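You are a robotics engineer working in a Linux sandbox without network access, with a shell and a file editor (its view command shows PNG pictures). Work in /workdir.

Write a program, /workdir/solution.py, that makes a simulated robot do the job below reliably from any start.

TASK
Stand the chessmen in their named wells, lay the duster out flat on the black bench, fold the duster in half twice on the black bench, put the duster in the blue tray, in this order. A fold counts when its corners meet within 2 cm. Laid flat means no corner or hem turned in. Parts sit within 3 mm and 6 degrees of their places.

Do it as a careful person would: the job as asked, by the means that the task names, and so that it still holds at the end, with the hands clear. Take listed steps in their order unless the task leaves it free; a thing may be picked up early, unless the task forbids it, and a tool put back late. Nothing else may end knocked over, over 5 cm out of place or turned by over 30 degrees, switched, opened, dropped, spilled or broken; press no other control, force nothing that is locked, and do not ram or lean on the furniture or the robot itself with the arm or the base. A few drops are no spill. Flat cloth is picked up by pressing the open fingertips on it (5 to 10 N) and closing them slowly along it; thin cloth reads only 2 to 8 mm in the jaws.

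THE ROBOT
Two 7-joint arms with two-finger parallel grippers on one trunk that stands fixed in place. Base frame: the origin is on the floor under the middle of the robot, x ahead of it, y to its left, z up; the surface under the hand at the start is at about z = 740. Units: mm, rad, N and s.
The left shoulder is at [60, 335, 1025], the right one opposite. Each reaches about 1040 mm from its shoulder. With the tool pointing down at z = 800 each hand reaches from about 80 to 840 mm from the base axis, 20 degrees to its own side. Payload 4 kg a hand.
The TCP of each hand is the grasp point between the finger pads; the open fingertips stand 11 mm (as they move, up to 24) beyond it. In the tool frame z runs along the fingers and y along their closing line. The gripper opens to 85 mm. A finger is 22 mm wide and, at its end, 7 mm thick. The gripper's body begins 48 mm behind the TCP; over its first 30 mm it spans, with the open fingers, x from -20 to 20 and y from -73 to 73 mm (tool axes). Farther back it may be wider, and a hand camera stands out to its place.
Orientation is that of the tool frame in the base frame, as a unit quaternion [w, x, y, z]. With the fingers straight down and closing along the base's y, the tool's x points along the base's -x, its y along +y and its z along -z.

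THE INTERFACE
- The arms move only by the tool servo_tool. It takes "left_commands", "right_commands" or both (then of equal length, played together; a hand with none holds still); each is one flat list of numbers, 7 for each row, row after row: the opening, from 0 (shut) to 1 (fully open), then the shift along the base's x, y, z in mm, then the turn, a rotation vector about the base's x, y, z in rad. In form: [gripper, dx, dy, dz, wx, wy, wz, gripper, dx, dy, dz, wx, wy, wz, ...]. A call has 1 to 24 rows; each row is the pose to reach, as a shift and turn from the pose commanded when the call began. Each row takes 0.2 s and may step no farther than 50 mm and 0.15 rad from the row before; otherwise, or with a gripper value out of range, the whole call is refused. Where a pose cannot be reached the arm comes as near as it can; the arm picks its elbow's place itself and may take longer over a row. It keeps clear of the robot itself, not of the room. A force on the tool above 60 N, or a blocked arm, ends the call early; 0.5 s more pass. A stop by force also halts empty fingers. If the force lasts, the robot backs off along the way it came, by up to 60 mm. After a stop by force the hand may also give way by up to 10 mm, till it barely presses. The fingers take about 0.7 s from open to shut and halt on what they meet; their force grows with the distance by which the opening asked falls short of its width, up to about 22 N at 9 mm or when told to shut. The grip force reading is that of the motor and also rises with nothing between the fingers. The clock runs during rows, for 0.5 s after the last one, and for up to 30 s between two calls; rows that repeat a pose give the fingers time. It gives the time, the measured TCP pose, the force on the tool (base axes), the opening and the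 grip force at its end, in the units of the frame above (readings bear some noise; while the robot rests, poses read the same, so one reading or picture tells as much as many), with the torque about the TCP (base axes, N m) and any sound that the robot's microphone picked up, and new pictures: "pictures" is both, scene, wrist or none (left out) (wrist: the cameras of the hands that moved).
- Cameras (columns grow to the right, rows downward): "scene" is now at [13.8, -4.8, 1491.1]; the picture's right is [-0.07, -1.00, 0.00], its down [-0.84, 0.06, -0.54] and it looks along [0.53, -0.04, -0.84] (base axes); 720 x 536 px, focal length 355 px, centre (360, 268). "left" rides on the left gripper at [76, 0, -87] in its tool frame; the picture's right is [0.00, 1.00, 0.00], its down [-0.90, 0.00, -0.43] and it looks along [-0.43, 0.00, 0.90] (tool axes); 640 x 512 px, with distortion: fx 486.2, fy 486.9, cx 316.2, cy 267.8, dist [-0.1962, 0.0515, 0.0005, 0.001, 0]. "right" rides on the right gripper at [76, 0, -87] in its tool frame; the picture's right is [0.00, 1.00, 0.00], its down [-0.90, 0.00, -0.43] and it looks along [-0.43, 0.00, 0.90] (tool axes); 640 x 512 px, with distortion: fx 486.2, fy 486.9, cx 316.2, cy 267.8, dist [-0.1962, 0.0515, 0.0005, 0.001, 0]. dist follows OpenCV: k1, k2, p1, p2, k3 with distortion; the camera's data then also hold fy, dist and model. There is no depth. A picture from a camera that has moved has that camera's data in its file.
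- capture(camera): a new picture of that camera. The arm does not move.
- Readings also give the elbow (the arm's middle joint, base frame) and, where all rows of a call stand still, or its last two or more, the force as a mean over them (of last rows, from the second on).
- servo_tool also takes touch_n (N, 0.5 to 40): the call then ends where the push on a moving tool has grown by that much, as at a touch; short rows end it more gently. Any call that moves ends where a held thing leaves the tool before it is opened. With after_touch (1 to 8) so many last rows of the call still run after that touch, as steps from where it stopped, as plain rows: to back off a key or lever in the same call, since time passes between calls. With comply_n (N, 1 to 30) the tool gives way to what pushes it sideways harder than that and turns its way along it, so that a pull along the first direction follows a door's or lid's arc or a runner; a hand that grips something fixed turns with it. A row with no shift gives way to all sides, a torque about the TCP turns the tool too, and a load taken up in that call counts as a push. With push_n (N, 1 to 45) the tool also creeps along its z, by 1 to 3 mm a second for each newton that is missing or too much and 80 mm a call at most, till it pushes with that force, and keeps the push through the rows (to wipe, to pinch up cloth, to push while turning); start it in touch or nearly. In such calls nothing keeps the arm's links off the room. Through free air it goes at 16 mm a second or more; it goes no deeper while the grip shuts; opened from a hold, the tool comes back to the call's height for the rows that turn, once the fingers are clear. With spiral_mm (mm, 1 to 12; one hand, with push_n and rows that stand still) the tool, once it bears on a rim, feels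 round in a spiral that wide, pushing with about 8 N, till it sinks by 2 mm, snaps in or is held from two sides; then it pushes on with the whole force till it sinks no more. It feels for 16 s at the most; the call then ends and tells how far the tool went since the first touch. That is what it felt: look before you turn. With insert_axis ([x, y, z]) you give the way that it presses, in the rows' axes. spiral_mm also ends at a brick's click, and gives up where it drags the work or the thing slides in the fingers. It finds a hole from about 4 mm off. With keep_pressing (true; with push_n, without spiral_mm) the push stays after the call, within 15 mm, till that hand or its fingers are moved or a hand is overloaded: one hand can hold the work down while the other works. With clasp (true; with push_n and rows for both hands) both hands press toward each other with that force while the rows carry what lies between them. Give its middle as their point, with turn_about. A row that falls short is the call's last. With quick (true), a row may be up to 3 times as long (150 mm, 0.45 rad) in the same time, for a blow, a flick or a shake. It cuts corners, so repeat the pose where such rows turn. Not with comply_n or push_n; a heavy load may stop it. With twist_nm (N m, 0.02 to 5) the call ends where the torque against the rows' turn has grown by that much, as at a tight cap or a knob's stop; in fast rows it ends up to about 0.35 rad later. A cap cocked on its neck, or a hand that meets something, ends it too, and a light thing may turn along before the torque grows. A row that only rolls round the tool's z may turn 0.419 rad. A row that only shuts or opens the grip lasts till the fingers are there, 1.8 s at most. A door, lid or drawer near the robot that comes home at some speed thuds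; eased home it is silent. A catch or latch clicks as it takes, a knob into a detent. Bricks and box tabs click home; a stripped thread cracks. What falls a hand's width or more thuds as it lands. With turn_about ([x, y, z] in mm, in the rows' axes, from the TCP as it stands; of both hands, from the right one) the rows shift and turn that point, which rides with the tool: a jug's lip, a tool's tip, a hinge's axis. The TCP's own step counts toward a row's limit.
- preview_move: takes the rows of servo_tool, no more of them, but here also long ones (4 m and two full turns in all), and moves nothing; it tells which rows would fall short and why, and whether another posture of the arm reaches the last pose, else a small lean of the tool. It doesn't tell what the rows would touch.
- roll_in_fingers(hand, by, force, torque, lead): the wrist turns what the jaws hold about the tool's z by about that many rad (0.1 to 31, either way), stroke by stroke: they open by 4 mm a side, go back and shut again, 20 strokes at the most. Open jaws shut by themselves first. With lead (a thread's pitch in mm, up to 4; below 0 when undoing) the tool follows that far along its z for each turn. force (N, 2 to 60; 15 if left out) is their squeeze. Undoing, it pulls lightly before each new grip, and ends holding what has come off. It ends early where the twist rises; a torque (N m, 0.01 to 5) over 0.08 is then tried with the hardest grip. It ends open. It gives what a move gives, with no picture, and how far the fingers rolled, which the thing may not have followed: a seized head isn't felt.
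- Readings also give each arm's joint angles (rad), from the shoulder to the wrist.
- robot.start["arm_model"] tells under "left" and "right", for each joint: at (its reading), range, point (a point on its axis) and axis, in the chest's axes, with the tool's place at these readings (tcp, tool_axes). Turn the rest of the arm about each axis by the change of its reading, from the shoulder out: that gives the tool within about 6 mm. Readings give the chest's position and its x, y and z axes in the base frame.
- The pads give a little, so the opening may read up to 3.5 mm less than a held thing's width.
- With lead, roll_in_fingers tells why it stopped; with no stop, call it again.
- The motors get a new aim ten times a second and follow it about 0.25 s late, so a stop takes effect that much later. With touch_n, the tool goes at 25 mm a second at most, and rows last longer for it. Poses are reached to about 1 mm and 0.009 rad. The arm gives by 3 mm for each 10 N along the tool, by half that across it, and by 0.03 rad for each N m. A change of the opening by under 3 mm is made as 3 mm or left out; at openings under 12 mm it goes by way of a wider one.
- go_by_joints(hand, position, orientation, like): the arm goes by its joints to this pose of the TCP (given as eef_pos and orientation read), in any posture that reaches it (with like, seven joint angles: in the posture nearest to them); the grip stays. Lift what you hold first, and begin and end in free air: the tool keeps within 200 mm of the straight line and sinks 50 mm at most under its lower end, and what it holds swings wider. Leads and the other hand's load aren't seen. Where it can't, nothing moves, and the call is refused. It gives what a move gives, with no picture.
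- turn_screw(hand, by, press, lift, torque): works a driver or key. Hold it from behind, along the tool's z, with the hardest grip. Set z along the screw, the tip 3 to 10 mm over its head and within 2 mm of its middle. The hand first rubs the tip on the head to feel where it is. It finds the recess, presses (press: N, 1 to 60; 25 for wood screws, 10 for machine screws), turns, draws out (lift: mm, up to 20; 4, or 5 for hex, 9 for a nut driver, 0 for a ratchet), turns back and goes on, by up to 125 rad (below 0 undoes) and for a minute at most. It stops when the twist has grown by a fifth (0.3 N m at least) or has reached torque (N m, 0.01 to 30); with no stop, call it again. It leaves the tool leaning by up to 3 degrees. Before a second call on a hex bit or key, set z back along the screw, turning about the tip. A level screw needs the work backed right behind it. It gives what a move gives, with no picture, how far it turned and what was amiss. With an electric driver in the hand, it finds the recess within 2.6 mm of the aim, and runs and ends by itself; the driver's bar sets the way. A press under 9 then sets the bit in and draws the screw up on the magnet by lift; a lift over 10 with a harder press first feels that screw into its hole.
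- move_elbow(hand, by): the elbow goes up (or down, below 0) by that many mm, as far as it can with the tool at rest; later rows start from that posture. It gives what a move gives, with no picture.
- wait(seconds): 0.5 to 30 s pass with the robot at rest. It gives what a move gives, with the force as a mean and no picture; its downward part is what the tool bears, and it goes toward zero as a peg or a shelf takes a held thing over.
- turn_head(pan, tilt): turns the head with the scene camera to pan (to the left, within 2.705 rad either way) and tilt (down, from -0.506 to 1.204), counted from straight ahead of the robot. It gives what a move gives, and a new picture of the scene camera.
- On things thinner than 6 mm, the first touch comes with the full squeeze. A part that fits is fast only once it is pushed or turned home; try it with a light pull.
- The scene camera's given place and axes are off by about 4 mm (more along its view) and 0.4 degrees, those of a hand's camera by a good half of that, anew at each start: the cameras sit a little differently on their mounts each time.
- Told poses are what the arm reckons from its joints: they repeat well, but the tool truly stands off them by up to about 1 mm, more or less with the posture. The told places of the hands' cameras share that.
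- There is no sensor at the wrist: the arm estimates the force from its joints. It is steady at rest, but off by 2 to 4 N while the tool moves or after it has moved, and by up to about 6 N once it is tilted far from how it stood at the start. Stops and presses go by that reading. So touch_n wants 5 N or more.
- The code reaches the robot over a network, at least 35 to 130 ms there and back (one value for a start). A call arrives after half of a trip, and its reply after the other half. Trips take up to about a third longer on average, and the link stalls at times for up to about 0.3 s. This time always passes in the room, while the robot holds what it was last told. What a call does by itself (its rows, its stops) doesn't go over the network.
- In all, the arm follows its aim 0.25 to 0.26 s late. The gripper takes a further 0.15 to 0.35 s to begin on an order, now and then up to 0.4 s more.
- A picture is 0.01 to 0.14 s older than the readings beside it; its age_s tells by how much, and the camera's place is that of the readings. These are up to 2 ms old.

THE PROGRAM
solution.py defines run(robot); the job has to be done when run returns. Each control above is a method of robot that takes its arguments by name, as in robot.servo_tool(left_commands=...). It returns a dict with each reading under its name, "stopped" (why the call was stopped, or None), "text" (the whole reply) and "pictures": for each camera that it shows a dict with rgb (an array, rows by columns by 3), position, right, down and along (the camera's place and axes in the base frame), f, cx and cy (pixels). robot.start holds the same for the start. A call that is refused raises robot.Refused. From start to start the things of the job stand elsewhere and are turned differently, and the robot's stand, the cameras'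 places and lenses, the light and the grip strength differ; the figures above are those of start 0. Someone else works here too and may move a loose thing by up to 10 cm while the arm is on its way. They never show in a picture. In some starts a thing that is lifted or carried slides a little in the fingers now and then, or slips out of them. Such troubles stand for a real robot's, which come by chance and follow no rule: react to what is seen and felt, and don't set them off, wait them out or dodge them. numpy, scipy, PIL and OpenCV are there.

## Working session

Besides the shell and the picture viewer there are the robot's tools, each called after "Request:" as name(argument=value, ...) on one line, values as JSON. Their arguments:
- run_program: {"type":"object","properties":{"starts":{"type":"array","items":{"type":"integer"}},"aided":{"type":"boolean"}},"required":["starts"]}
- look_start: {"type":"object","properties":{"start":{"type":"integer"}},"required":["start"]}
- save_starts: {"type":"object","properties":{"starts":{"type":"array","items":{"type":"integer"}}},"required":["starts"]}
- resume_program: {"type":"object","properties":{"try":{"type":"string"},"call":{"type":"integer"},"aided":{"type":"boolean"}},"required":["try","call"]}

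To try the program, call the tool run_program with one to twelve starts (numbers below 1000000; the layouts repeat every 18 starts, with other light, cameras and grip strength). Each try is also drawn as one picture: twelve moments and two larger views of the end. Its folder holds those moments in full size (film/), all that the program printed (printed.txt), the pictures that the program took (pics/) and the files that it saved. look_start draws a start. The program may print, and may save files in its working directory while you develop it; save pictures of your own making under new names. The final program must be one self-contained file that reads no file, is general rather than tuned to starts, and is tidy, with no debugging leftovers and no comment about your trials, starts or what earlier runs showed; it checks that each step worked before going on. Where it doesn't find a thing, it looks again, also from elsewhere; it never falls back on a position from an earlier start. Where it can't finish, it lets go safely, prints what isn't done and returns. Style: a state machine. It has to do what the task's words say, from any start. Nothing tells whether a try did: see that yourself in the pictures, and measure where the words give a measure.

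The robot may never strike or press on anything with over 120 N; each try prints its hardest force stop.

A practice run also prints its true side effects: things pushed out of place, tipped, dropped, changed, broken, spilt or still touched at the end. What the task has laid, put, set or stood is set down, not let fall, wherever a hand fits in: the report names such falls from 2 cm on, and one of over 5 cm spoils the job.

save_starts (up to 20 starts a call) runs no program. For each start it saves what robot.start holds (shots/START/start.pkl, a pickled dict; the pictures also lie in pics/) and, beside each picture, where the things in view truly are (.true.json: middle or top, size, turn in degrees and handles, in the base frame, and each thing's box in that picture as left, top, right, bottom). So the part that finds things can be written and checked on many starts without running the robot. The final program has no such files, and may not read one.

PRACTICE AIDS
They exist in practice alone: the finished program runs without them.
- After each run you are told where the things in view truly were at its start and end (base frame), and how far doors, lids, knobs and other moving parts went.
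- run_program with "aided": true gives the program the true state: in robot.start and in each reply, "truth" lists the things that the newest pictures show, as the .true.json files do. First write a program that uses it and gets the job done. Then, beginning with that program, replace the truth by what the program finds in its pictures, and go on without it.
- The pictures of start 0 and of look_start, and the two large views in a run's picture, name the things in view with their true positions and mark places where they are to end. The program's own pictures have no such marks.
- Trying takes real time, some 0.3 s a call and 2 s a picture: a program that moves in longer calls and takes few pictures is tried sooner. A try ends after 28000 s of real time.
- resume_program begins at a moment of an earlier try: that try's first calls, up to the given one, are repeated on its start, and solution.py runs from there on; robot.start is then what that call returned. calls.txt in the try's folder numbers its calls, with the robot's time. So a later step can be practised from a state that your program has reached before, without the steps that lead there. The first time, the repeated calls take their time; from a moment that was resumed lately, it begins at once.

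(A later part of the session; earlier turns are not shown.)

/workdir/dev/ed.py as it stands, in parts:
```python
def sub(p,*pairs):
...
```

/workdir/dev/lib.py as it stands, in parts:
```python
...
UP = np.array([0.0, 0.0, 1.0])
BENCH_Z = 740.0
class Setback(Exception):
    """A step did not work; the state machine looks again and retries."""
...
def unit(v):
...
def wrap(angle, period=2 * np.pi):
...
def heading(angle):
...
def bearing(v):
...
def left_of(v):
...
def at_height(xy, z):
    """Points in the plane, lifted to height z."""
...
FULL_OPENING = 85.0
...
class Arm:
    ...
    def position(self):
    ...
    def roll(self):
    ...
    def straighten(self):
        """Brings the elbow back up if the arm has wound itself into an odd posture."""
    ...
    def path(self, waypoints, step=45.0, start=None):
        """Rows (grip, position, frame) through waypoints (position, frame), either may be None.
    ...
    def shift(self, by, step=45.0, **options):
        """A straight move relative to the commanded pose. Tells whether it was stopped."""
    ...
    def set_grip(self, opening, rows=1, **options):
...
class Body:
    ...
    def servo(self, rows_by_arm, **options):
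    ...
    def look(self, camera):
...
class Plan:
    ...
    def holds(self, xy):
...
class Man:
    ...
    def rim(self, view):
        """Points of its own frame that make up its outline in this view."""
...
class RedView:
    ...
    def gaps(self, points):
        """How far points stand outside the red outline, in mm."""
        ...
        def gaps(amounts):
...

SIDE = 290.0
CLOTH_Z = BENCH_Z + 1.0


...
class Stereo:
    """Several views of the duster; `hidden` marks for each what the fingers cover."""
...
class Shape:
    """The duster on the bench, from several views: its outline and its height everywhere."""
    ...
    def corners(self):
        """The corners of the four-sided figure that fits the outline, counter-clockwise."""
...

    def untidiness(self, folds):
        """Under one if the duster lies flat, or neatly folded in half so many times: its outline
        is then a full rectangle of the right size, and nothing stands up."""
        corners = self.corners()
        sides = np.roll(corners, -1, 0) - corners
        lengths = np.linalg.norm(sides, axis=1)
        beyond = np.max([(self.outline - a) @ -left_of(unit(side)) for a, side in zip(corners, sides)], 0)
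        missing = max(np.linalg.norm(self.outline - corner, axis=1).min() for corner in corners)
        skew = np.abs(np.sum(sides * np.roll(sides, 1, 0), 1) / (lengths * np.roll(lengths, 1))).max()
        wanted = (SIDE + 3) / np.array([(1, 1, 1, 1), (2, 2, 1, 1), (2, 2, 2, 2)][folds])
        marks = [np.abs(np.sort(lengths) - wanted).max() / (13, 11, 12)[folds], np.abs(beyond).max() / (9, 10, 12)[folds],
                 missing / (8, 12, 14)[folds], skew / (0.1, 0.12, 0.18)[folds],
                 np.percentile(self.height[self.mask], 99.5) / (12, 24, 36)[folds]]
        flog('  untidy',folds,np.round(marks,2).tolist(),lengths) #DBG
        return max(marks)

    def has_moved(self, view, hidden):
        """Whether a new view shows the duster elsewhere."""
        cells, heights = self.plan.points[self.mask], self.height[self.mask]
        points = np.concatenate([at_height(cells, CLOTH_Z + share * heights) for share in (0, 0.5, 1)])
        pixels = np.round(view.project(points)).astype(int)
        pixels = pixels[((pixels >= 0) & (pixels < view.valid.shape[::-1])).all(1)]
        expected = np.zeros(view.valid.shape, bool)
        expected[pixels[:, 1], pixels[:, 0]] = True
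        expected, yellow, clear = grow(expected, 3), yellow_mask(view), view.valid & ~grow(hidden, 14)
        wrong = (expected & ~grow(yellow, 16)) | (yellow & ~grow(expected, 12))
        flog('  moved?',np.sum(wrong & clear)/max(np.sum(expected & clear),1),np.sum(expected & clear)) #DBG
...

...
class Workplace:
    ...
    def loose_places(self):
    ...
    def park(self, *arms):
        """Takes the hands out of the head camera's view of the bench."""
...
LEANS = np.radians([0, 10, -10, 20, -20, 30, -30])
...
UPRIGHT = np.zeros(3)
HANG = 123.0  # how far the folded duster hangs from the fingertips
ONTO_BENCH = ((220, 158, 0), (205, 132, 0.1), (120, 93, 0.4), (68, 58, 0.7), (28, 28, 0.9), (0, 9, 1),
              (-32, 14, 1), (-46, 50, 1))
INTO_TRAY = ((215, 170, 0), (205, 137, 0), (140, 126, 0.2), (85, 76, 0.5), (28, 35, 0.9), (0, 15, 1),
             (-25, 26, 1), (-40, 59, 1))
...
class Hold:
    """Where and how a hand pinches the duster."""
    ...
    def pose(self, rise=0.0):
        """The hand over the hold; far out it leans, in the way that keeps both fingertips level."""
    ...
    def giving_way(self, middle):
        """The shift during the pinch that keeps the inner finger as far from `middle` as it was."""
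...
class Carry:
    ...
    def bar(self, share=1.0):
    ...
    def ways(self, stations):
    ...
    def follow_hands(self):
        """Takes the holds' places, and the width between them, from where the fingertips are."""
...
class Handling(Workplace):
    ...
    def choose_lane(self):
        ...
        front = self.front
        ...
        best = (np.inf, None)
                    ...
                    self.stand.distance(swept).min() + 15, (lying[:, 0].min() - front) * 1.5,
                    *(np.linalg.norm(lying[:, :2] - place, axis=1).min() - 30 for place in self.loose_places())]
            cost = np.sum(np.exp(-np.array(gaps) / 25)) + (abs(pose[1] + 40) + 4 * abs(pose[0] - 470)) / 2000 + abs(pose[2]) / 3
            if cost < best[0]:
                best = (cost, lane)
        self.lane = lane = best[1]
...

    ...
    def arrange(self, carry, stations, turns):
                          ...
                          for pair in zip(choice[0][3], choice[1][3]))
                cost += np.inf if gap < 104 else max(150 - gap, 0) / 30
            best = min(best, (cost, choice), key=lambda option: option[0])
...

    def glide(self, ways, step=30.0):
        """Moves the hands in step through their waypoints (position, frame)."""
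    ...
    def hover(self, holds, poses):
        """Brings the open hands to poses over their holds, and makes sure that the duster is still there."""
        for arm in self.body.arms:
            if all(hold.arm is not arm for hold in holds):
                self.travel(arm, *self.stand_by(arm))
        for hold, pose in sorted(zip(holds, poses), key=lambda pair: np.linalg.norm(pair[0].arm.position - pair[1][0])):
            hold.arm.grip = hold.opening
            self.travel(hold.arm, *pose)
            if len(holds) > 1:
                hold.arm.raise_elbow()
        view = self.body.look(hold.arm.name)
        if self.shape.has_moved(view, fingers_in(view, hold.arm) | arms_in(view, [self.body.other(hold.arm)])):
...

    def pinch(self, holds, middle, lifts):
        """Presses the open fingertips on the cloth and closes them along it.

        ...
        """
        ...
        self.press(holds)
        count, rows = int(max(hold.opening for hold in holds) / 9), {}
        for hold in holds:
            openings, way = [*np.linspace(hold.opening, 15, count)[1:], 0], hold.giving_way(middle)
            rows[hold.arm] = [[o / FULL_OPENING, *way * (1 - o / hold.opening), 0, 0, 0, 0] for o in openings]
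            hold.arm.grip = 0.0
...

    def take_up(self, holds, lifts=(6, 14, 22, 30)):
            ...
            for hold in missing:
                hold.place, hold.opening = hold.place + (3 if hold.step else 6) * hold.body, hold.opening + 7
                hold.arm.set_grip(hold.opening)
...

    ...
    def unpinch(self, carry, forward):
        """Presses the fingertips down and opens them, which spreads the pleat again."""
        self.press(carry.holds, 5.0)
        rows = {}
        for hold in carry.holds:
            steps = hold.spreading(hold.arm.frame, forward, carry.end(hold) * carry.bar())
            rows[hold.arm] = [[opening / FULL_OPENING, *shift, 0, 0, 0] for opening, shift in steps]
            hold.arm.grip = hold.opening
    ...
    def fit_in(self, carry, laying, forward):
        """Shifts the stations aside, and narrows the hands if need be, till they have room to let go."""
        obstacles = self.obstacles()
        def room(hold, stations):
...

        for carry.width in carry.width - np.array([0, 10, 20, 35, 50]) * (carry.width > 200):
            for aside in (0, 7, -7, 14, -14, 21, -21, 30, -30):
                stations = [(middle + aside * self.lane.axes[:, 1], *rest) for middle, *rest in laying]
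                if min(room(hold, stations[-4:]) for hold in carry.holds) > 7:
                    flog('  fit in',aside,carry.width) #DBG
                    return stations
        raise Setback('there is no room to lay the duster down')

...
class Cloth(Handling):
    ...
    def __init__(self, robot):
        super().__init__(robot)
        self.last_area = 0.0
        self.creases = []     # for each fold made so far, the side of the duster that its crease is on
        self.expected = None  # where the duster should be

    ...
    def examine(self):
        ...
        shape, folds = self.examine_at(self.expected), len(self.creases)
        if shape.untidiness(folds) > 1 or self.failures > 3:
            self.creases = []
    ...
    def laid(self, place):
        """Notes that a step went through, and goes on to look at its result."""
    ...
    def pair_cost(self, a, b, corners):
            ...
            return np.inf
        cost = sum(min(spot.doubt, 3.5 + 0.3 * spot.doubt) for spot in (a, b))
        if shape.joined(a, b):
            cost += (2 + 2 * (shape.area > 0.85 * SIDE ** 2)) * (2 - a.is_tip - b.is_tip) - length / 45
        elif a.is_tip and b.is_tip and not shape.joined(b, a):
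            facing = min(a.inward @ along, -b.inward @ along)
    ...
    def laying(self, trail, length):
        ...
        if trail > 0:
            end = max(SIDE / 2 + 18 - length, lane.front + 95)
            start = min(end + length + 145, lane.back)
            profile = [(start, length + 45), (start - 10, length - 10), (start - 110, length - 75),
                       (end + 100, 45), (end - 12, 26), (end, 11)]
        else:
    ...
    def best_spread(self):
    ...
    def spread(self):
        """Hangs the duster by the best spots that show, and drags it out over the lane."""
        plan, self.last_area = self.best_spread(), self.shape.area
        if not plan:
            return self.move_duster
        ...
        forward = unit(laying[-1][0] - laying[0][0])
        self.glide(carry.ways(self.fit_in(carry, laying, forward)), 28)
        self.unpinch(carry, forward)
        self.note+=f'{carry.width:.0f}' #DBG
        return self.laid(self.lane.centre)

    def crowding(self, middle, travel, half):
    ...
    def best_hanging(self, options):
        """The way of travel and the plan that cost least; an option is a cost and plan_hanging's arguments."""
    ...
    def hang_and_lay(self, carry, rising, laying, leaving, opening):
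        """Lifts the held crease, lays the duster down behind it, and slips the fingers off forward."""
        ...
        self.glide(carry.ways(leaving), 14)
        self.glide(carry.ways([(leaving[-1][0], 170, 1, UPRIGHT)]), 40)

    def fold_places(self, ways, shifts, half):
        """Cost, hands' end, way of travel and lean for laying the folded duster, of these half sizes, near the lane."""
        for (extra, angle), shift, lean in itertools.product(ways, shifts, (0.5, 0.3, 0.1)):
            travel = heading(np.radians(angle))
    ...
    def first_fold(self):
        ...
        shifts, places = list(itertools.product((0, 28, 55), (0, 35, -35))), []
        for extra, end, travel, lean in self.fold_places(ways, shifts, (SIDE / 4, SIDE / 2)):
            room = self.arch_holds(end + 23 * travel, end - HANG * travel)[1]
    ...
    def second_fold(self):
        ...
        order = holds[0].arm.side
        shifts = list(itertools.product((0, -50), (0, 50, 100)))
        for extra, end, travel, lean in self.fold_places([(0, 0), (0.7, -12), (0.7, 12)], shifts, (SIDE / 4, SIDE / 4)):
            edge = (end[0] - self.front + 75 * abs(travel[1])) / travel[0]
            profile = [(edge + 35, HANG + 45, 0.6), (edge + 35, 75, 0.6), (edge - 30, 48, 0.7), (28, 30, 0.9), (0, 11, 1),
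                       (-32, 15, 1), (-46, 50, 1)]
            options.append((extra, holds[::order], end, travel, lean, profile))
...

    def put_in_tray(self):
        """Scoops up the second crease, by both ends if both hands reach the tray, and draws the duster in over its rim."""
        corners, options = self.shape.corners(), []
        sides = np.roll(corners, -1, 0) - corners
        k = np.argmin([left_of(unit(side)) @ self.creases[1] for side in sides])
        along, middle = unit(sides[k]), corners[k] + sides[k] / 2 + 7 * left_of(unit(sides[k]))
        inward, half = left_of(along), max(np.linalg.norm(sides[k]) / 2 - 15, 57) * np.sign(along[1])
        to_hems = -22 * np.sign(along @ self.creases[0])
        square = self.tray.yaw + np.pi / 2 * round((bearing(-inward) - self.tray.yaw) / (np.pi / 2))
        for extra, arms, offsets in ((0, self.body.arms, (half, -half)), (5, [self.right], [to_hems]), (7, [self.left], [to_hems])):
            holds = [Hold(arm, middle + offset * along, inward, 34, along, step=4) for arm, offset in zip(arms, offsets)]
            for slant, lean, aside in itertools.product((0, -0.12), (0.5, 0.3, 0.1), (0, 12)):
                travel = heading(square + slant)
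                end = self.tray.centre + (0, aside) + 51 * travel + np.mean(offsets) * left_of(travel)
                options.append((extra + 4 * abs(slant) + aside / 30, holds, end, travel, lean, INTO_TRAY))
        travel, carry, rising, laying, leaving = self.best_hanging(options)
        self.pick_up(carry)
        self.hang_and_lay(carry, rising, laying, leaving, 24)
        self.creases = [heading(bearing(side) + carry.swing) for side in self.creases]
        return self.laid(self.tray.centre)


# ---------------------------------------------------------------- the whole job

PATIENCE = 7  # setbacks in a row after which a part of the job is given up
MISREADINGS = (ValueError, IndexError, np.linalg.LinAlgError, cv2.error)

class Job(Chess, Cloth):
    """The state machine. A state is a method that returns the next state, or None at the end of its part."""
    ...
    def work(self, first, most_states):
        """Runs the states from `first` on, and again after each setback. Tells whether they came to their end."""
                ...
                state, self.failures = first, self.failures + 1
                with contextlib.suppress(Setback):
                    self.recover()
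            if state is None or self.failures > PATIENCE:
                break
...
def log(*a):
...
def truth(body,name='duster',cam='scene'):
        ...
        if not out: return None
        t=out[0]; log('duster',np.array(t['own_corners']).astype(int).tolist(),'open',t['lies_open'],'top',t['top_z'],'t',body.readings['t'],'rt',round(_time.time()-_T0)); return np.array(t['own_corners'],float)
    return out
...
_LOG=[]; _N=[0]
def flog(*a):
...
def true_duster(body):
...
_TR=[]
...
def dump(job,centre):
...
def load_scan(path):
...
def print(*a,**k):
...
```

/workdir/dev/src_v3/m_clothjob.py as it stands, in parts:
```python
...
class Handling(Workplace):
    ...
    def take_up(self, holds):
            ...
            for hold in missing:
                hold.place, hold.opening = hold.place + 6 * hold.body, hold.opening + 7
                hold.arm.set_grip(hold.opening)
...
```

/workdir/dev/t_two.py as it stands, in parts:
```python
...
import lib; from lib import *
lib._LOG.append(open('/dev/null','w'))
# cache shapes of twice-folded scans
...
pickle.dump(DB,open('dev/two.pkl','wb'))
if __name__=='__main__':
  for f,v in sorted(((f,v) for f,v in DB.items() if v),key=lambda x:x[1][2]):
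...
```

```bash
cd /workdir && cat > dev/t_one.py <<'E'
import sys,glob,pickle,os; sys.path.insert(0,'dev')
import lib; from lib import *
lib._LOG.append(open('/dev/null','w'))
DB=pickle.load(open('dev/one.pkl','rb')) if os.path.exists('dev/one.pkl') else {}
for f in sorted(glob.glob('runs/0[5-9]*/scan*.pkl')):
    if f in DB: continue
    d=pickle.load(open(f,'rb')); t=d['truth']; DB[f]=None
    if not t: continue
    C=np.array(t['own_corners']); D=np.linalg.norm(C[:,None]-C,axis=2); g=np.sort(D,1)[:,1].max()
    if g>45 or D.max()<250: continue
    views,hidden,c,t=load_scan(f); sh=Shape(Stereo(views,hidden),c)
    if .45<sh.area/SIDE**2<.56: DB[f]=(sh,C,g)
pickle.dump(DB,open('dev/one.pkl','wb'))
if __name__=='__main__':
  for f,v in sorted(((f,v) for f,v in DB.items() if v),key=lambda x:x[1][2]):
    sh,C,g=v; cs=sh.corners(); hem=np.linalg.norm(cs[:,None]-C[:,:2],axis=2).min(1)<50; L=np.linalg.norm(np.roll(cs,-1,0)-cs,axis=1)
    sides=np.roll(cs,-1,0)-cs; beyond=np.max([(sh.outline-a)@-left_of(unit(s)) for a,s in zip(cs,sides)],0); miss=np.array([np.linalg.norm(sh.outline-c,axis=1).min() for c in cs])
    way=unit(cs[~hem].mean(0)-cs[hem].mean(0)); h=sh.height+sh.floor; core=ndimage.binary_erosion(sh.mask,iterations=4); far=core&((sh.plan.points@way<(cs@way).max()-45)); fo=sh.outline@way<(cs@way).max()-45
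    print(f[5:-4].replace('start','').replace('/scan','-'),'gap',round(g),'L',np.sort(L).round().astype(int),'bey',round(beyond.min()),round(beyond[fo].min()),round(beyond.max()),'miss',miss[hem].round().astype(int),miss[~hem].round().astype(int),'h',np.percentile(h[core],[10,99]).round(),np.percentile(h[far],99).round())
E
python3 dev/t_one.py
```

```text
054_0-09 gap 4 L [147 147 296 296] bey -3 -3 2 miss [2 5] [1 0] h [-0.  4.] 4.0
050_9-07 gap 4 L [145 148 296 298] bey -2 -2 1 miss [2 3] [3 1] h [-1.  3.] 3.0
053_9-00 gap 4 L [145 148 296 298] bey -2 -2 1 miss [2 3] [2 1] h [-2.  3.] 2.0
054_7-13 gap 4 L [146 147 291 296] bey -4 -4 2 miss [5 3] [2 1] h [0. 5.] 6.0
054_15-18 gap 5 L [145 149 292 294] bey -5 -5 2 miss [5 7] [1 0] h [0. 8.] 9.0
050_9-48 gap 5 L [146 146 292 299] bey -3 -3 3 miss [4 3] [2 0] h [0. 7.] 7.0
054_4-17 gap 7 L [146 147 297 299] bey -2 -2 1 miss [3 3] [1 1] h [-1.  4.] 4.0
054_5-16 gap 7 L [143 146 295 297] bey -10 -3 2 miss [2 3] [14  1] h [ 0. 15.] 10.0
050_9-22 gap 8 L [144 148 296 299] bey -10 -2 2 miss [1 2] [14  1] h [-0. 12.] 8.0
054_4-12 gap 8 L [143 146 296 301] bey -12 -4 3 miss [4 6] [17  2] h [ 0. 15.] 6.0
050_9-24 gap 9 L [147 147 296 301] bey -5 -5 3 miss [2 7] [0 2] h [0. 4.] 4.0
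054_5-10 gap 10 L [145 147 297 297] bey -13 -5 3 miss [6 3] [18  1] h [-1. 12.] 4.0
054_7-09 gap 10 L [146 146 295 299] bey -10 -3 3 miss [5 3] [ 0 14] h [-1. 13.] 7.0
050_9-34 gap 10 L [145 147 296 298] bey -3 -3 1 miss [2 4] [2 3] h [-1.  7.] 8.0
054_10-11 gap 10 L [148 148 296 300] bey -1 -1 2 miss [2 2] [2 0] h [-0.  3.] 3.0
054_16-09 gap 10 L [144 148 289 291] bey -3 -3 3 miss [3 1] [1 1] h [ 0. 10.] 5.0
050_4-29 gap 11 L [134 150 286 292] bey -7 -7 10 miss [10  4] [6 3] h [ 1. 13.] 12.0
050_4-54 gap 12 L [140 151 284 296] bey -9 -4 2 miss [4 5] [ 2 13] h [-0. 13.] 13.0
050_9-18 gap 12 L [145 147 296 301] bey -11 -4 4 miss [6 6] [ 3 15] h [ 0. 14.] 6.0
050_4-15 gap 14 L [145 147 292 300] bey -4 -4 2 miss [5 3] [1 2] h [-1.  5.] 5.0
054_8-13 gap 15 L [146 146 299 300] bey -6 -6 2 miss [9 2] [1 0] h [-0.  9.] 4.0
050_6-14 gap 15 L [144 145 292 303] bey -6 -6 3 miss [6 7] [1 1] h [ 0. 13.] 5.0
050_6-41 gap 15 L [146 148 293 300] bey -2 -2 1 miss [3 3] [1 0] h [-0.  7.] 8.0
050_4-39 gap 16 L [145 147 294 303] bey -2 -2 1 miss [2 1] [1 1] h [-1.  7.] 8.0
050_6-31 gap 21 L [146 148 295 298] bey -3 -3 2 miss [3 2] [1 2] h [-0.  6.] 6.0
050_4-22 gap 28 L [145 146 295 297] bey -3 -3 1 miss [3 0] [2 3] h [-1.  9.] 9.0
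```

```bash
cd /workdir && for s in 0 1 4 5 7 8 10 15 16; do grep -B9 -E "untidy 0 \[0\.[0-9]*, 0\.[0-9]*, 0\.[0-9]*, 0\.[0-9]*, 0\.[0-9]*\]" runs/054_start$s/log.txt | grep -E "^scan [0-9]|untidy" | python3 -c "
import sys,re,json,numpy as np
for l in sys.stdin:
    if l.startswith('scan'):
        w=l.split(); C=np.array(json.loads(re.search(r'\[\[.*\]\]',l).group())); D=np.linalg.norm(C[:,None]-C,axis=2)[np.triu_indices(4,1)]; p=f'$s-{w[1]} a{w[3]} open {w[7]} {np.sort(D).round().astype(int)} z{(C[:,2]-740).astype(int)}'
    else: print(p,l.strip()[9:])
"; done; python3 dev/seq2.py 054_start15:16-16 054_start16:7-7 054_start5:15-15 054_start7:12-12 054_start7:7-7 054_start4:10-10 054_start8:11-11 054_start1:17-17
```

```text
0-7 a1.03 open 1.0 [290 295 295 297 415 417] z[1 1 1 1] [0.25, 0.44, 0.56, 0.11, 0.41] [292.3, 296.3, 293.8, 293.2]
0-8 a1.03 open 1.0 [290 295 295 297 415 417] z[1 1 1 1] [0.28, 0.42, 0.54, 0.12, 0.4] [292.3, 296.6, 294.0, 293.5]
1-18 a1.03 open 1.0 [286 288 292 296 404 417] z[ 2  1  1 24] [0.37, 0.62, 0.93, 0.22, 0.52] [292.6, 297.8, 294.8, 290.6]
4-9 a1.02 open 1.0 [286 287 292 294 406 414] z[ 2 12  1  1] [0.45, 0.51, 0.71, 0.46, 0.41] [298.9, 292.8, 288.0, 290.5]
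4-11 a1.02 open 1.0 [286 287 292 294 406 414] z[ 2 12  1  1] [0.46, 0.52, 0.68, 0.46, 0.4] [299.0, 292.4, 287.6, 290.3]
4-16 a1.04 open 1.0 [290 292 294 294 410 417] z[1 8 2 2] [0.38, 0.38, 0.49, 0.3, 0.32] [289.5, 296.9, 298.0, 294.2]
5-8 a1.02 open 0.99 [285 289 290 293 407 412] z[ 1  1 10  9] [0.17, 0.47, 0.73, 0.18, 0.44] [290.8, 292.8, 292.8, 291.5]
5-9 a1.02 open 0.99 [285 289 290 293 407 412] z[ 1  1 10  9] [0.21, 0.5, 0.81, 0.14, 0.43] [290.2, 291.0, 292.2, 291.5]
5-15 a1.0 open 0.98 [285 292 292 293 408 413] z[1 1 1 9] [0.86, 0.33, 0.33, 0.33, 0.64] [288.9, 281.8, 291.8, 296.2]
7-7 a1.02 open 0.99 [283 290 292 295 405 415] z[1 1 1 1] [0.59, 0.64, 0.78, 0.64, 0.66] [285.3, 296.0, 299.1, 290.2]
7-8 a1.02 open 0.99 [283 290 292 295 405 415] z[1 1 1 1] [0.59, 0.61, 0.78, 0.62, 0.63] [285.3, 295.8, 298.9, 290.5]
7-12 a1.0 open 0.96 [280 287 288 291 403 407] z[1 1 1 1] [0.74, 0.89, 0.78, 0.36, 0.63] [296.2, 283.3, 291.3, 288.6]
8-11 a1.02 open 0.98 [288 292 293 294 409 417] z[ 1  1  2 10] [0.18, 0.41, 0.47, 0.2, 0.4] [293.1, 292.4, 294.6, 290.6]
8-12 a1.03 open 0.98 [288 292 293 294 409 417] z[ 1  1  2 10] [0.18, 0.43, 0.49, 0.2, 0.38] [293.5, 292.6, 295.0, 290.6]
10-9 a1.03 open 1.0 [284 293 294 299 413 414] z[1 1 1 2] [0.59, 0.43, 0.64, 0.33, 0.3] [285.4, 293.4, 300.6, 297.0]
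10-10 a1.03 open 1.0 [284 293 294 299 413 414] z[1 1 1 2] [0.58, 0.45, 0.65, 0.32, 0.3] [285.5, 293.3, 300.4, 297.2]
15-16 a0.99 open 0.96 [271 284 289 295 398 408] z[1 1 1 1] [0.93, 0.73, 0.98, 0.58, 0.84] [288.4, 280.9, 284.1, 300.4]
15-17 a0.99 open 0.96 [271 284 289 295 398 408] z[1 1 1 1] [0.9, 0.76, 0.99, 0.57, 0.71] [288.6, 281.3, 284.2, 300.1]
16-7 a0.99 open 0.97 [283 284 293 294 406 410] z[1 1 1 1] [0.94, 0.63, 0.76, 0.26, 0.44] [290.1, 287.7, 280.7, 292.5]
16-8 a0.99 open 0.97 [283 284 293 294 406 410] z[1 1 1 1] [0.96, 0.62, 0.75, 0.25, 0.46] [289.6, 287.4, 280.5, 292.2]
```

View /workdir/pics/m.png

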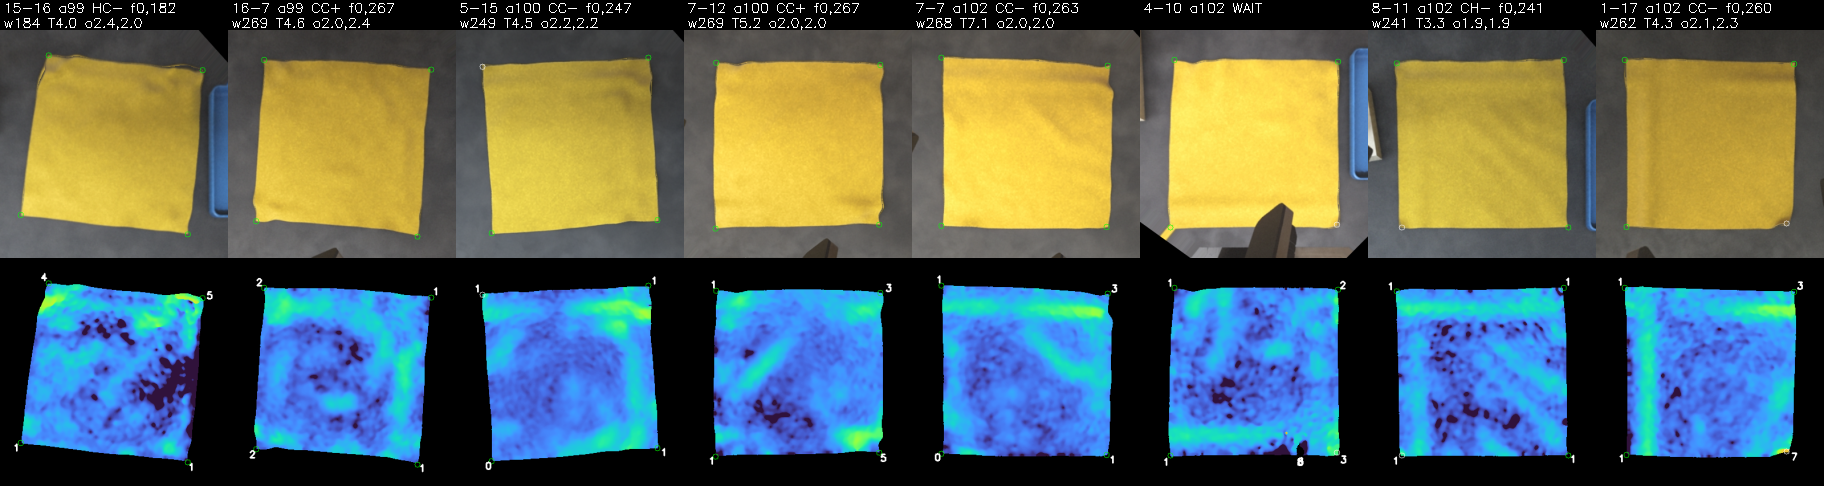

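```bash
cd /workdir && cp -r src dev/src_v8 && python3 - <<'E'
import sys,re; sys.path.insert(0,'dev')
from ed import sub
s=open('src/h_duster.py').read()
a=s.index("    def untidiness(self, folds):"); b=s.index("    def has_moved(self")
s=s[:a]+'''    def untidiness(self, creases):
        """Under one if the duster lies flat, or neatly folded with creases on these sides: its outline is
        then a full rectangle of the right size, sharp at the duster's own corners, and nothing stands up."""
        corners, folds = self.corners(), len(creases)
        sides = np.roll(corners, -1, 0) - corners
        lengths = np.linalg.norm(sides, axis=1)

        def off_creases(points):
            return np.all([points @ side < (corners @ side).max() - 40 for side in creases], 0) & np.ones(points.shape[:-1], bool)

        excess = np.sort(lengths) - FLAT_SIDE / np.array([(1, 1, 1, 1), (2, 2, 1, 1), (2, 2, 2, 2)][folds])
        beyond = np.max([(self.outline - a) @ -left_of(unit(side)) for a, side in zip(corners, sides)], 0)
        missing = np.linalg.norm(self.outline - corners[:, None], axis=2).min(1)
        skew = np.sum(sides * np.roll(sides, 1, 0), 1) / (lengths * np.roll(lengths, 1))
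        heights = self.height[ndimage.binary_erosion(self.mask, iterations=4) & off_creases(self.plan.points)]
        marks = [excess.max() / (11, 12, 7.5)[folds], -excess.min() / (11, 11, 20)[folds],
                 np.max(np.abs(beyond) / np.where(off_creases(self.outline), (8, 8, 6.5)[folds], 16)),
                 np.max(missing / np.where(off_creases(corners), (7, 8.5, 6)[folds], 22)),
                 np.abs(skew).max() / (0.1, 0.12, 0.18)[folds],
                 np.subtract(*np.percentile(heights, [99.5, 10])) / (12, 13, 10.5)[folds],
                 (1 - 2 ** folds * self.area / FLAT_SIDE ** 2) / (0.009, 0.07, 0.13)[folds]]
        flog('  untidy',folds,np.round(marks,2).tolist(),lengths) #DBG
        return max(marks)

'''+s[b:]
s=s.replace("SIDE = 290.0\n","SIDE = 290.0\nFLAT_SIDE = 293.0  # as its outline measures when it lies flat\n")
open('src/h_duster.py','w').write(s)
sub('src/m_clothjob.py',
("""INTO_TRAY = ((215""","""INTO_TRAY = ((215"""),
("""        count, rows = int(max(hold.opening for hold in holds) / 9), {}
        for hold in holds:
            openings, way = [*np.linspace(hold.opening, 15, count)[1:], 0], hold.giving_way(middle)
""","""        rows = {}
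        for hold in holds:
            openings, way = [*np.linspace(hold.opening, 15, 5)[1:], 0, 0, 0], hold.giving_way(middle)
"""),
("""                cost += np.inf if gap < 104 else""","""                cost += np.inf if gap < 110 else"""),
("""                    *(np.linalg.norm(lying[:, :2] - place, axis=1).min() - 30 for place in self.loose_places())]
""","""                    *(np.linalg.norm(lying[:, :2] - place, axis=1).min() - 30 for place in self.loose_places())]
            if self.leaflet:
                gaps.append(np.linalg.norm(lying[:, None] - self.leaflet.points[:36], axis=2).min() - 40)
"""),
("""        for carry.width in carry.width - np.array([0, 10, 20, 35, 50]) * (carry.width > 200):
            for aside in (0, 7, -7, 14, -14, 21, -21, 30, -30):
                stations = [(middle + aside * self.lane.axes[:, 1], *rest) for middle, *rest in laying]
                if min(room(hold, stations[-4:]) for hold in carry.holds) > 7:
                    flog('  fit in',aside,carry.width) #DBG
                    return stations
""","""        width = carry.width
        changes = itertools.product((0, 10, 20, 35, 50, 80) if width > 220 else [0], (0, 15, 30, 50), range(-35, 36, 7))
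        for narrower, short, aside in sorted(changes, key=lambda change: np.abs(change) @ (5, 1, 1)):
            carry.width, shift = width - narrower, aside * self.lane.axes[:, 1]
            stations = [(middle + shift, *rest) for middle, *rest in laying[:-3]]
            stations += [(middle + shift - short * forward, *rest) for middle, *rest in laying[-3:]]
            if all(room(hold, stations[-4:]) > 7 for hold in carry.holds):
                flog('  fit in',f'{aside}/{short}',carry.width) #DBG
                return stations
"""),
('''"""Shifts the stations aside, and narrows the hands if need be, till they have room to let go."""''','''"""Shifts the stations aside or back, and narrows the hands if need be, till they have room to let go."""'''),
("""        self.last_area = 0.0
""","""        self.last_area = 0.0
        self.stalls = 0       # how often in a row the duster has lain nearly flat, but not quite
"""),
("""        if shape.untidiness(folds) > 1 or self.failures > 3:""","""        overhangs = shape.outline[:, 0].min() < self.front - 4
        if shape.untidiness(self.creases) > 1 or overhangs or self.failures > 3:"""),
("""        cost = sum(min(spot.doubt, 3.5 + 0.3 * spot.doubt) for spot in (a, b))
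""","""        cost = sum(min(spot.doubt, 3.5 + 0.3 * spot.doubt) for spot in (a, b))
        if self.stalls % 3 == 2 and a.is_tip and b.is_tip:
            cost *= -0.5  # a corner that hanging does not mend is pressed flat by being held
"""),
("""            end = max(SIDE / 2 + 18 - length, lane.front + 95)
""","""            end = max(min(SIDE / 2 + 18, lane.back - 110) - length, lane.front + 95)
"""),
("""                       (end + 100, 45), (end - 12, 26), (end, 11)]""","""                       (end + 80, 45), (end - 12, 26), (end, 11)]"""),
("""        if len(holds) > 1:
            carry.swing = wrap(bearing(across) - bearing(carry.bar(0)))
""","""        if 0 < carry.width < 135:
            return (np.inf,)
        if len(holds) > 1:
            carry.swing = wrap(bearing(across) - bearing(carry.bar(0)))
"""),
("""        plan, self.last_area = self.best_spread(), self.shape.area
""","""        self.stalls = self.stalls + 1 if self.shape.area > 0.97 * SIDE ** 2 else 0
        plan, self.last_area = self.best_spread(), self.shape.area
"""),
("""        self.glide(carry.ways(self.fit_in(carry, laying, forward)), 28)
        self.unpinch(carry, forward)
        self.note+=f'{carry.width:.0f}' #DBG
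        return self.laid(self.lane.centre)
""","""        laying = self.fit_in(carry, laying, forward)
        self.glide(carry.ways(laying), 28)
        self.unpinch(carry, forward)
        return self.laid(laying[-1][0] - 110 * forward)
"""),
("""        self.glide(carry.ways([(leaving[-1][0], 170, 1, UPRIGHT)]), 40)
""","""        with contextlib.suppress(Setback):
            self.glide(carry.ways([(leaving[-1][0], 170, 1, UPRIGHT)]), 40)
"""),
("""    def fold_places(self, ways, shifts, half):""","""    def fold_places(self, ways, shifts, leans, half):"""),
("itertools.product(ways, shifts, (0.5, 0.3, 0.1)):","itertools.product(ways, shifts, leans):"),
("self.fold_places(ways, shifts, (SIDE / 4, SIDE / 2))","self.fold_places(ways, shifts, LEANS, (SIDE / 4, SIDE / 2))"),
("""        for extra, end, travel, lean in self.fold_places([(0, 0), (0.7, -12), (0.7, 12)], shifts, (SIDE / 4, SIDE / 4)):
""","""        for extra, end, travel, lean in self.fold_places(ways, shifts, (0.2, 0), (SIDE / 4, SIDE / 4)):
"""),
("""        shifts = list(itertools.product((0, -50), (0, 50, 100)))
""","""        ways, shifts = [(0, 0), (0.7, -12), (0.7, 12)], list(itertools.product((0, -50), (0, 50, 100)))
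"""),
("""(28, 30, 0.9), (0, 11, 1),
                       (-32, 15, 1), (-46, 50, 1)]""","""(28, 30, 0.9), (0, 11, 1),
                       (-20, 22, 1), (-36, 55, 1)]"""),
("""        over the bench's front edge, which strokes the hanging corners back.\"\"\"""","""        over the bench's front edge, which strokes the hanging corners back. The new crease is left
        standing up a little, for the fingers to scoop it up later.\"\"\""""),
("HANG = 123.0 ","LEANS = (0.5, 0.3, 0.1)\nHANG = 123.0 "),
)
s=open('src/m_clothjob.py').read()
a=s.index("    def put_in_tray(self):")
s=s[:a]+'''    def put_in_tray(self):
        """Scoops up the second crease, a little toward the open hems, and draws the duster in over the tray's rim."""
        corners, options = self.shape.corners(), []
        sides = np.roll(corners, -1, 0) - corners
        k = np.argmin([left_of(unit(side)) @ self.creases[1] for side in sides])
        along = unit(sides[k])
        inward, offset = left_of(along), -22 * np.sign(along @ self.creases[0])
        place = corners[k] + sides[k] / 2 + 7 * inward + offset * along
        square = self.tray.yaw + np.pi / 2 * round((bearing(-inward) - self.tray.yaw) / (np.pi / 2))
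        for arm, slant, lean in itertools.product(self.body.arms, (0, -0.12), LEANS):
            travel = heading(square + slant)
            options.append((2 * (arm is self.left) + 4 * abs(slant), [Hold(arm, place, inward, 34, along, step=2.5)],
                            self.tray.centre + 51 * travel + offset * left_of(travel), travel, lean, INTO_TRAY))
        travel, carry, rising, laying, leaving = self.best_hanging(options)
        hold = carry.holds[0]
        self.hover([hold], [hold.pose(110)])
        self.pinch([hold], hold.place, lifts=(4, 8))
        SNAP(self,'scooped',hold.arm) #DBG
        if hold.arm.opening < 2.3:
            hold.arm.set_grip(24)
            raise Setback('the fingers did not get all the layers')
        carry.follow_hands()
        self.hang_and_lay(carry, rising, laying, leaving, 24)
        self.creases = [heading(bearing(side) + carry.swing) for side in self.creases]
        return self.laid(self.tray.centre)
'''
s=s.replace("hold.place + (3 if hold.step else 6) * hold.body","hold.place + 6 * hold.body")
open('src/m_clothjob.py','w').write(s)
sub('src/z_job.py',("""        for arm in self.body.arms:
            if arm.position[2] < BENCH_Z + 170:
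                arm.shift((BENCH_Z + 175 - arm.position[2]) * UP, step=25)
            arm.straighten()
""","""        apart = at_height(self.left.position - self.right.position, 0)
        aside = max(280 - np.linalg.norm(apart), 0) / 2 * unit(apart)
        rises = {arm: max(BENCH_Z + 175 - arm.position[2], 0) * UP for arm in self.body.arms}
        if any(rise.any() for rise in rises.values()) or aside.any():
            shares = [(t, 0) for t in np.arange(1, 7) / 6] + [(1, t) for t in np.arange(1, 5) / 4]
            self.body.servo({arm: [[arm.grip / FULL_OPENING, *up * rise + out * arm.side * aside, 0, 0, 0] for up, out in shares]
                             for arm, rise in rises.items()})
        for arm in self.body.arms:
            arm.straighten()
"""))
E
grep -n "def at_height" -A6 src/a_head.py; grep -n "def unit" -A3 src/a_head.py
cat > dev/e_batch.py <<'E'
_SN=[0]
def SNAP(job,txt,arm=None):
    b=job.body; arm=arm or (job.right if job.right.grip==0 else job.left); v=b.look(arm.name); t=true_duster(b)
    im=cv2.resize(v.rgb[75:525,28:703],(300,200),interpolation=cv2.INTER_AREA); cv2.putText(im,f'{_N[0]} {txt} {arm.name[0]} {job.left.opening:.1f} {job.right.opening:.1f}',(3,14),0,.45,(255,0,0),1)
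    cv2.imwrite(f'snap{_SN[0]:02d}_{txt}.png',im[...,::-1]); _SN[0]+=1
    if t:
        C=np.array(t['own_corners']); flog('  snap',txt,'call',_TR[1],*[x for a in b.arms for x in (a.name[0],a.fingertips,a.opening)],(C-arm.fingertips).round().astype(int).tolist())
def run(robot):
    job=Job(robot)
    job.work(job.prepare,10); job.work(job.clear_stand,150); n=len(job.seated)
    done=job.work(job.find_duster,40); t=true_duster(job.body); C=np.array(t['own_corners']) if t else np.zeros((4,3))
    ok=done and job.work(job.survey,50)
    job.park(); log('seated',n,ok,'duster',done,'gap',np.linalg.norm(C[:,None]-C,axis=2).max(),'t',job.body.readings['t'],'rt',_time.time()-_T0)
E
dev/build.sh dev/e_batch.py && python3 dev/lint.py dev/lib.py && cat > dev/t.py <<'E'
import sys,pickle; sys.path.insert(0,'dev')
import lib; from lib import *
lib._LOG.append(sys.stdout)
for name in ('two','one'):
  DB=pickle.load(open(f'dev/{name}.pkl','rb'))
  for f,v in sorted(((f,v) for f,v in DB.items() if v),key=lambda x:x[1][2]):
    sh,C,g=v; cs=sh.corners()
    if f[5:8] in('043','044','045','056','057','058') and f.endswith('00.pkl'): continue
    if name=='two':
        k=np.linalg.norm(cs-C[:,:2].mean(0),axis=1).argmin(); cs=np.roll(cs,-k,0); cr=[unit(cs[1]-cs[0]),unit(cs[3]-cs[0])]
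    else:
        hem=np.linalg.norm(cs[:,None]-C[:,:2],axis=2).min(1)<50; cr=[unit(cs[~hem].mean(0)-cs[hem].mean(0))]
    lib._LOG[0]=open('/dev/null','w'); u=sh.untidiness(cr); print(f'{g:.0f}:{u:.2f}',end=' ')
  print()
E
python3 dev/t.py
```

```text
47:def at_height(xy, z):
48-    """Points in the plane, lifted to height z."""
49-    xy = np.asarray(xy, float)[..., :2]
50-    return np.concatenate([xy, np.broadcast_to(z, xy.shape[:-1])[..., None]], -1)
51-
52-
53-def turn(rotvec):
26:def unit(v):
27-    v = np.asarray(v, float)
28-    return v / max(np.linalg.norm(v), 1e-9)
29-
undefined []
attrs ['Refused', 'SimpleNamespace', 'discard', 'format_exc', 'fun', 'time', 'write']
unused ['brief', 'truth', 'crop', 'load_scan', 'dump_views', 'run_view', 'overlay', 'restore', 'sees']
5:0.44 6:0.64 6:0.47 8:0.45 9:0.50 9:0.56 10:0.47 11:0.49 11:0.75 11:0.64 12:0.78 13:0.65 16:1.57 19:1.23 19:1.20 19:1.25 19:1.13 19:1.00 20:1.23 22:1.52 22:1.40 22:1.16 28:1.04 29:1.07 31:2.54 32:1.38 37:1.68 39:1.51 39:1.60 40:4.17 46:2.42 50:3.44 51:2.28 60:2.31 
4:0.54 4:0.38 4:0.40 4:0.59 5:0.80 5:0.56 7:0.48 7:0.98 8:0.76 8:0.79 9:0.77 10:0.80 10:0.69 10:0.76 10:0.58 10:0.36 11:1.18 12:1.07 12:0.74 14:0.59 15:1.06 15:0.86 15:0.70 16:0.81 21:0.60 28:0.77 
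```

```bash
cd /workdir; ls; ls dev; wc -l src/*.py
```

```text
__pycache__
dev
log.txt
pics
runs
shots
solution.py
src
start0
__pycache__
bench_red.py
brief.py
build.sh
cl.py
crops.py
dbg.py
e.py
e_batch.py
e_chess.py
e_drop.py
e_flat.py
e_fold.py
e_full.py
ed.py
f1s.py
flat.pkl
layouts.py
lib.py
lint.py
mont.py
one.pkl
ridges.py
scans.py
seq.py
seq2.py
show.sh
slides.py
snaps.py
src_v1
src_v2
src_v3
src_v4
src_v5
src_v6
src_v7
src_v8
t.py
t2.py
t3.py
t_face.py
t_face2.py
t_flat.py
t_flat2.py
t_fold.py
t_off.py
t_one.py
t_pieces.py
t_pinch.py
t_plan.py
t_plan2.py
t_scan.py
t_stand.py
t_two.py
tips.py
two.pkl
wr.py
x.py
x14.py
x4.py
x7.py
x8.py
x9.py
xf.py
xlib.py
    78 src/a_head.py
   207 src/b_arm.py
    63 src/c_view.py
   102 src/d_colour.py
   234 src/e_chess.py
   198 src/f_stand.py
   123 src/g_hand.py
   222 src/h_duster.py
   172 src/j_workplace.py
   448 src/k_chessjob.py
   780 src/m_clothjob.py
   106 src/z_job.py
  2733 total
```

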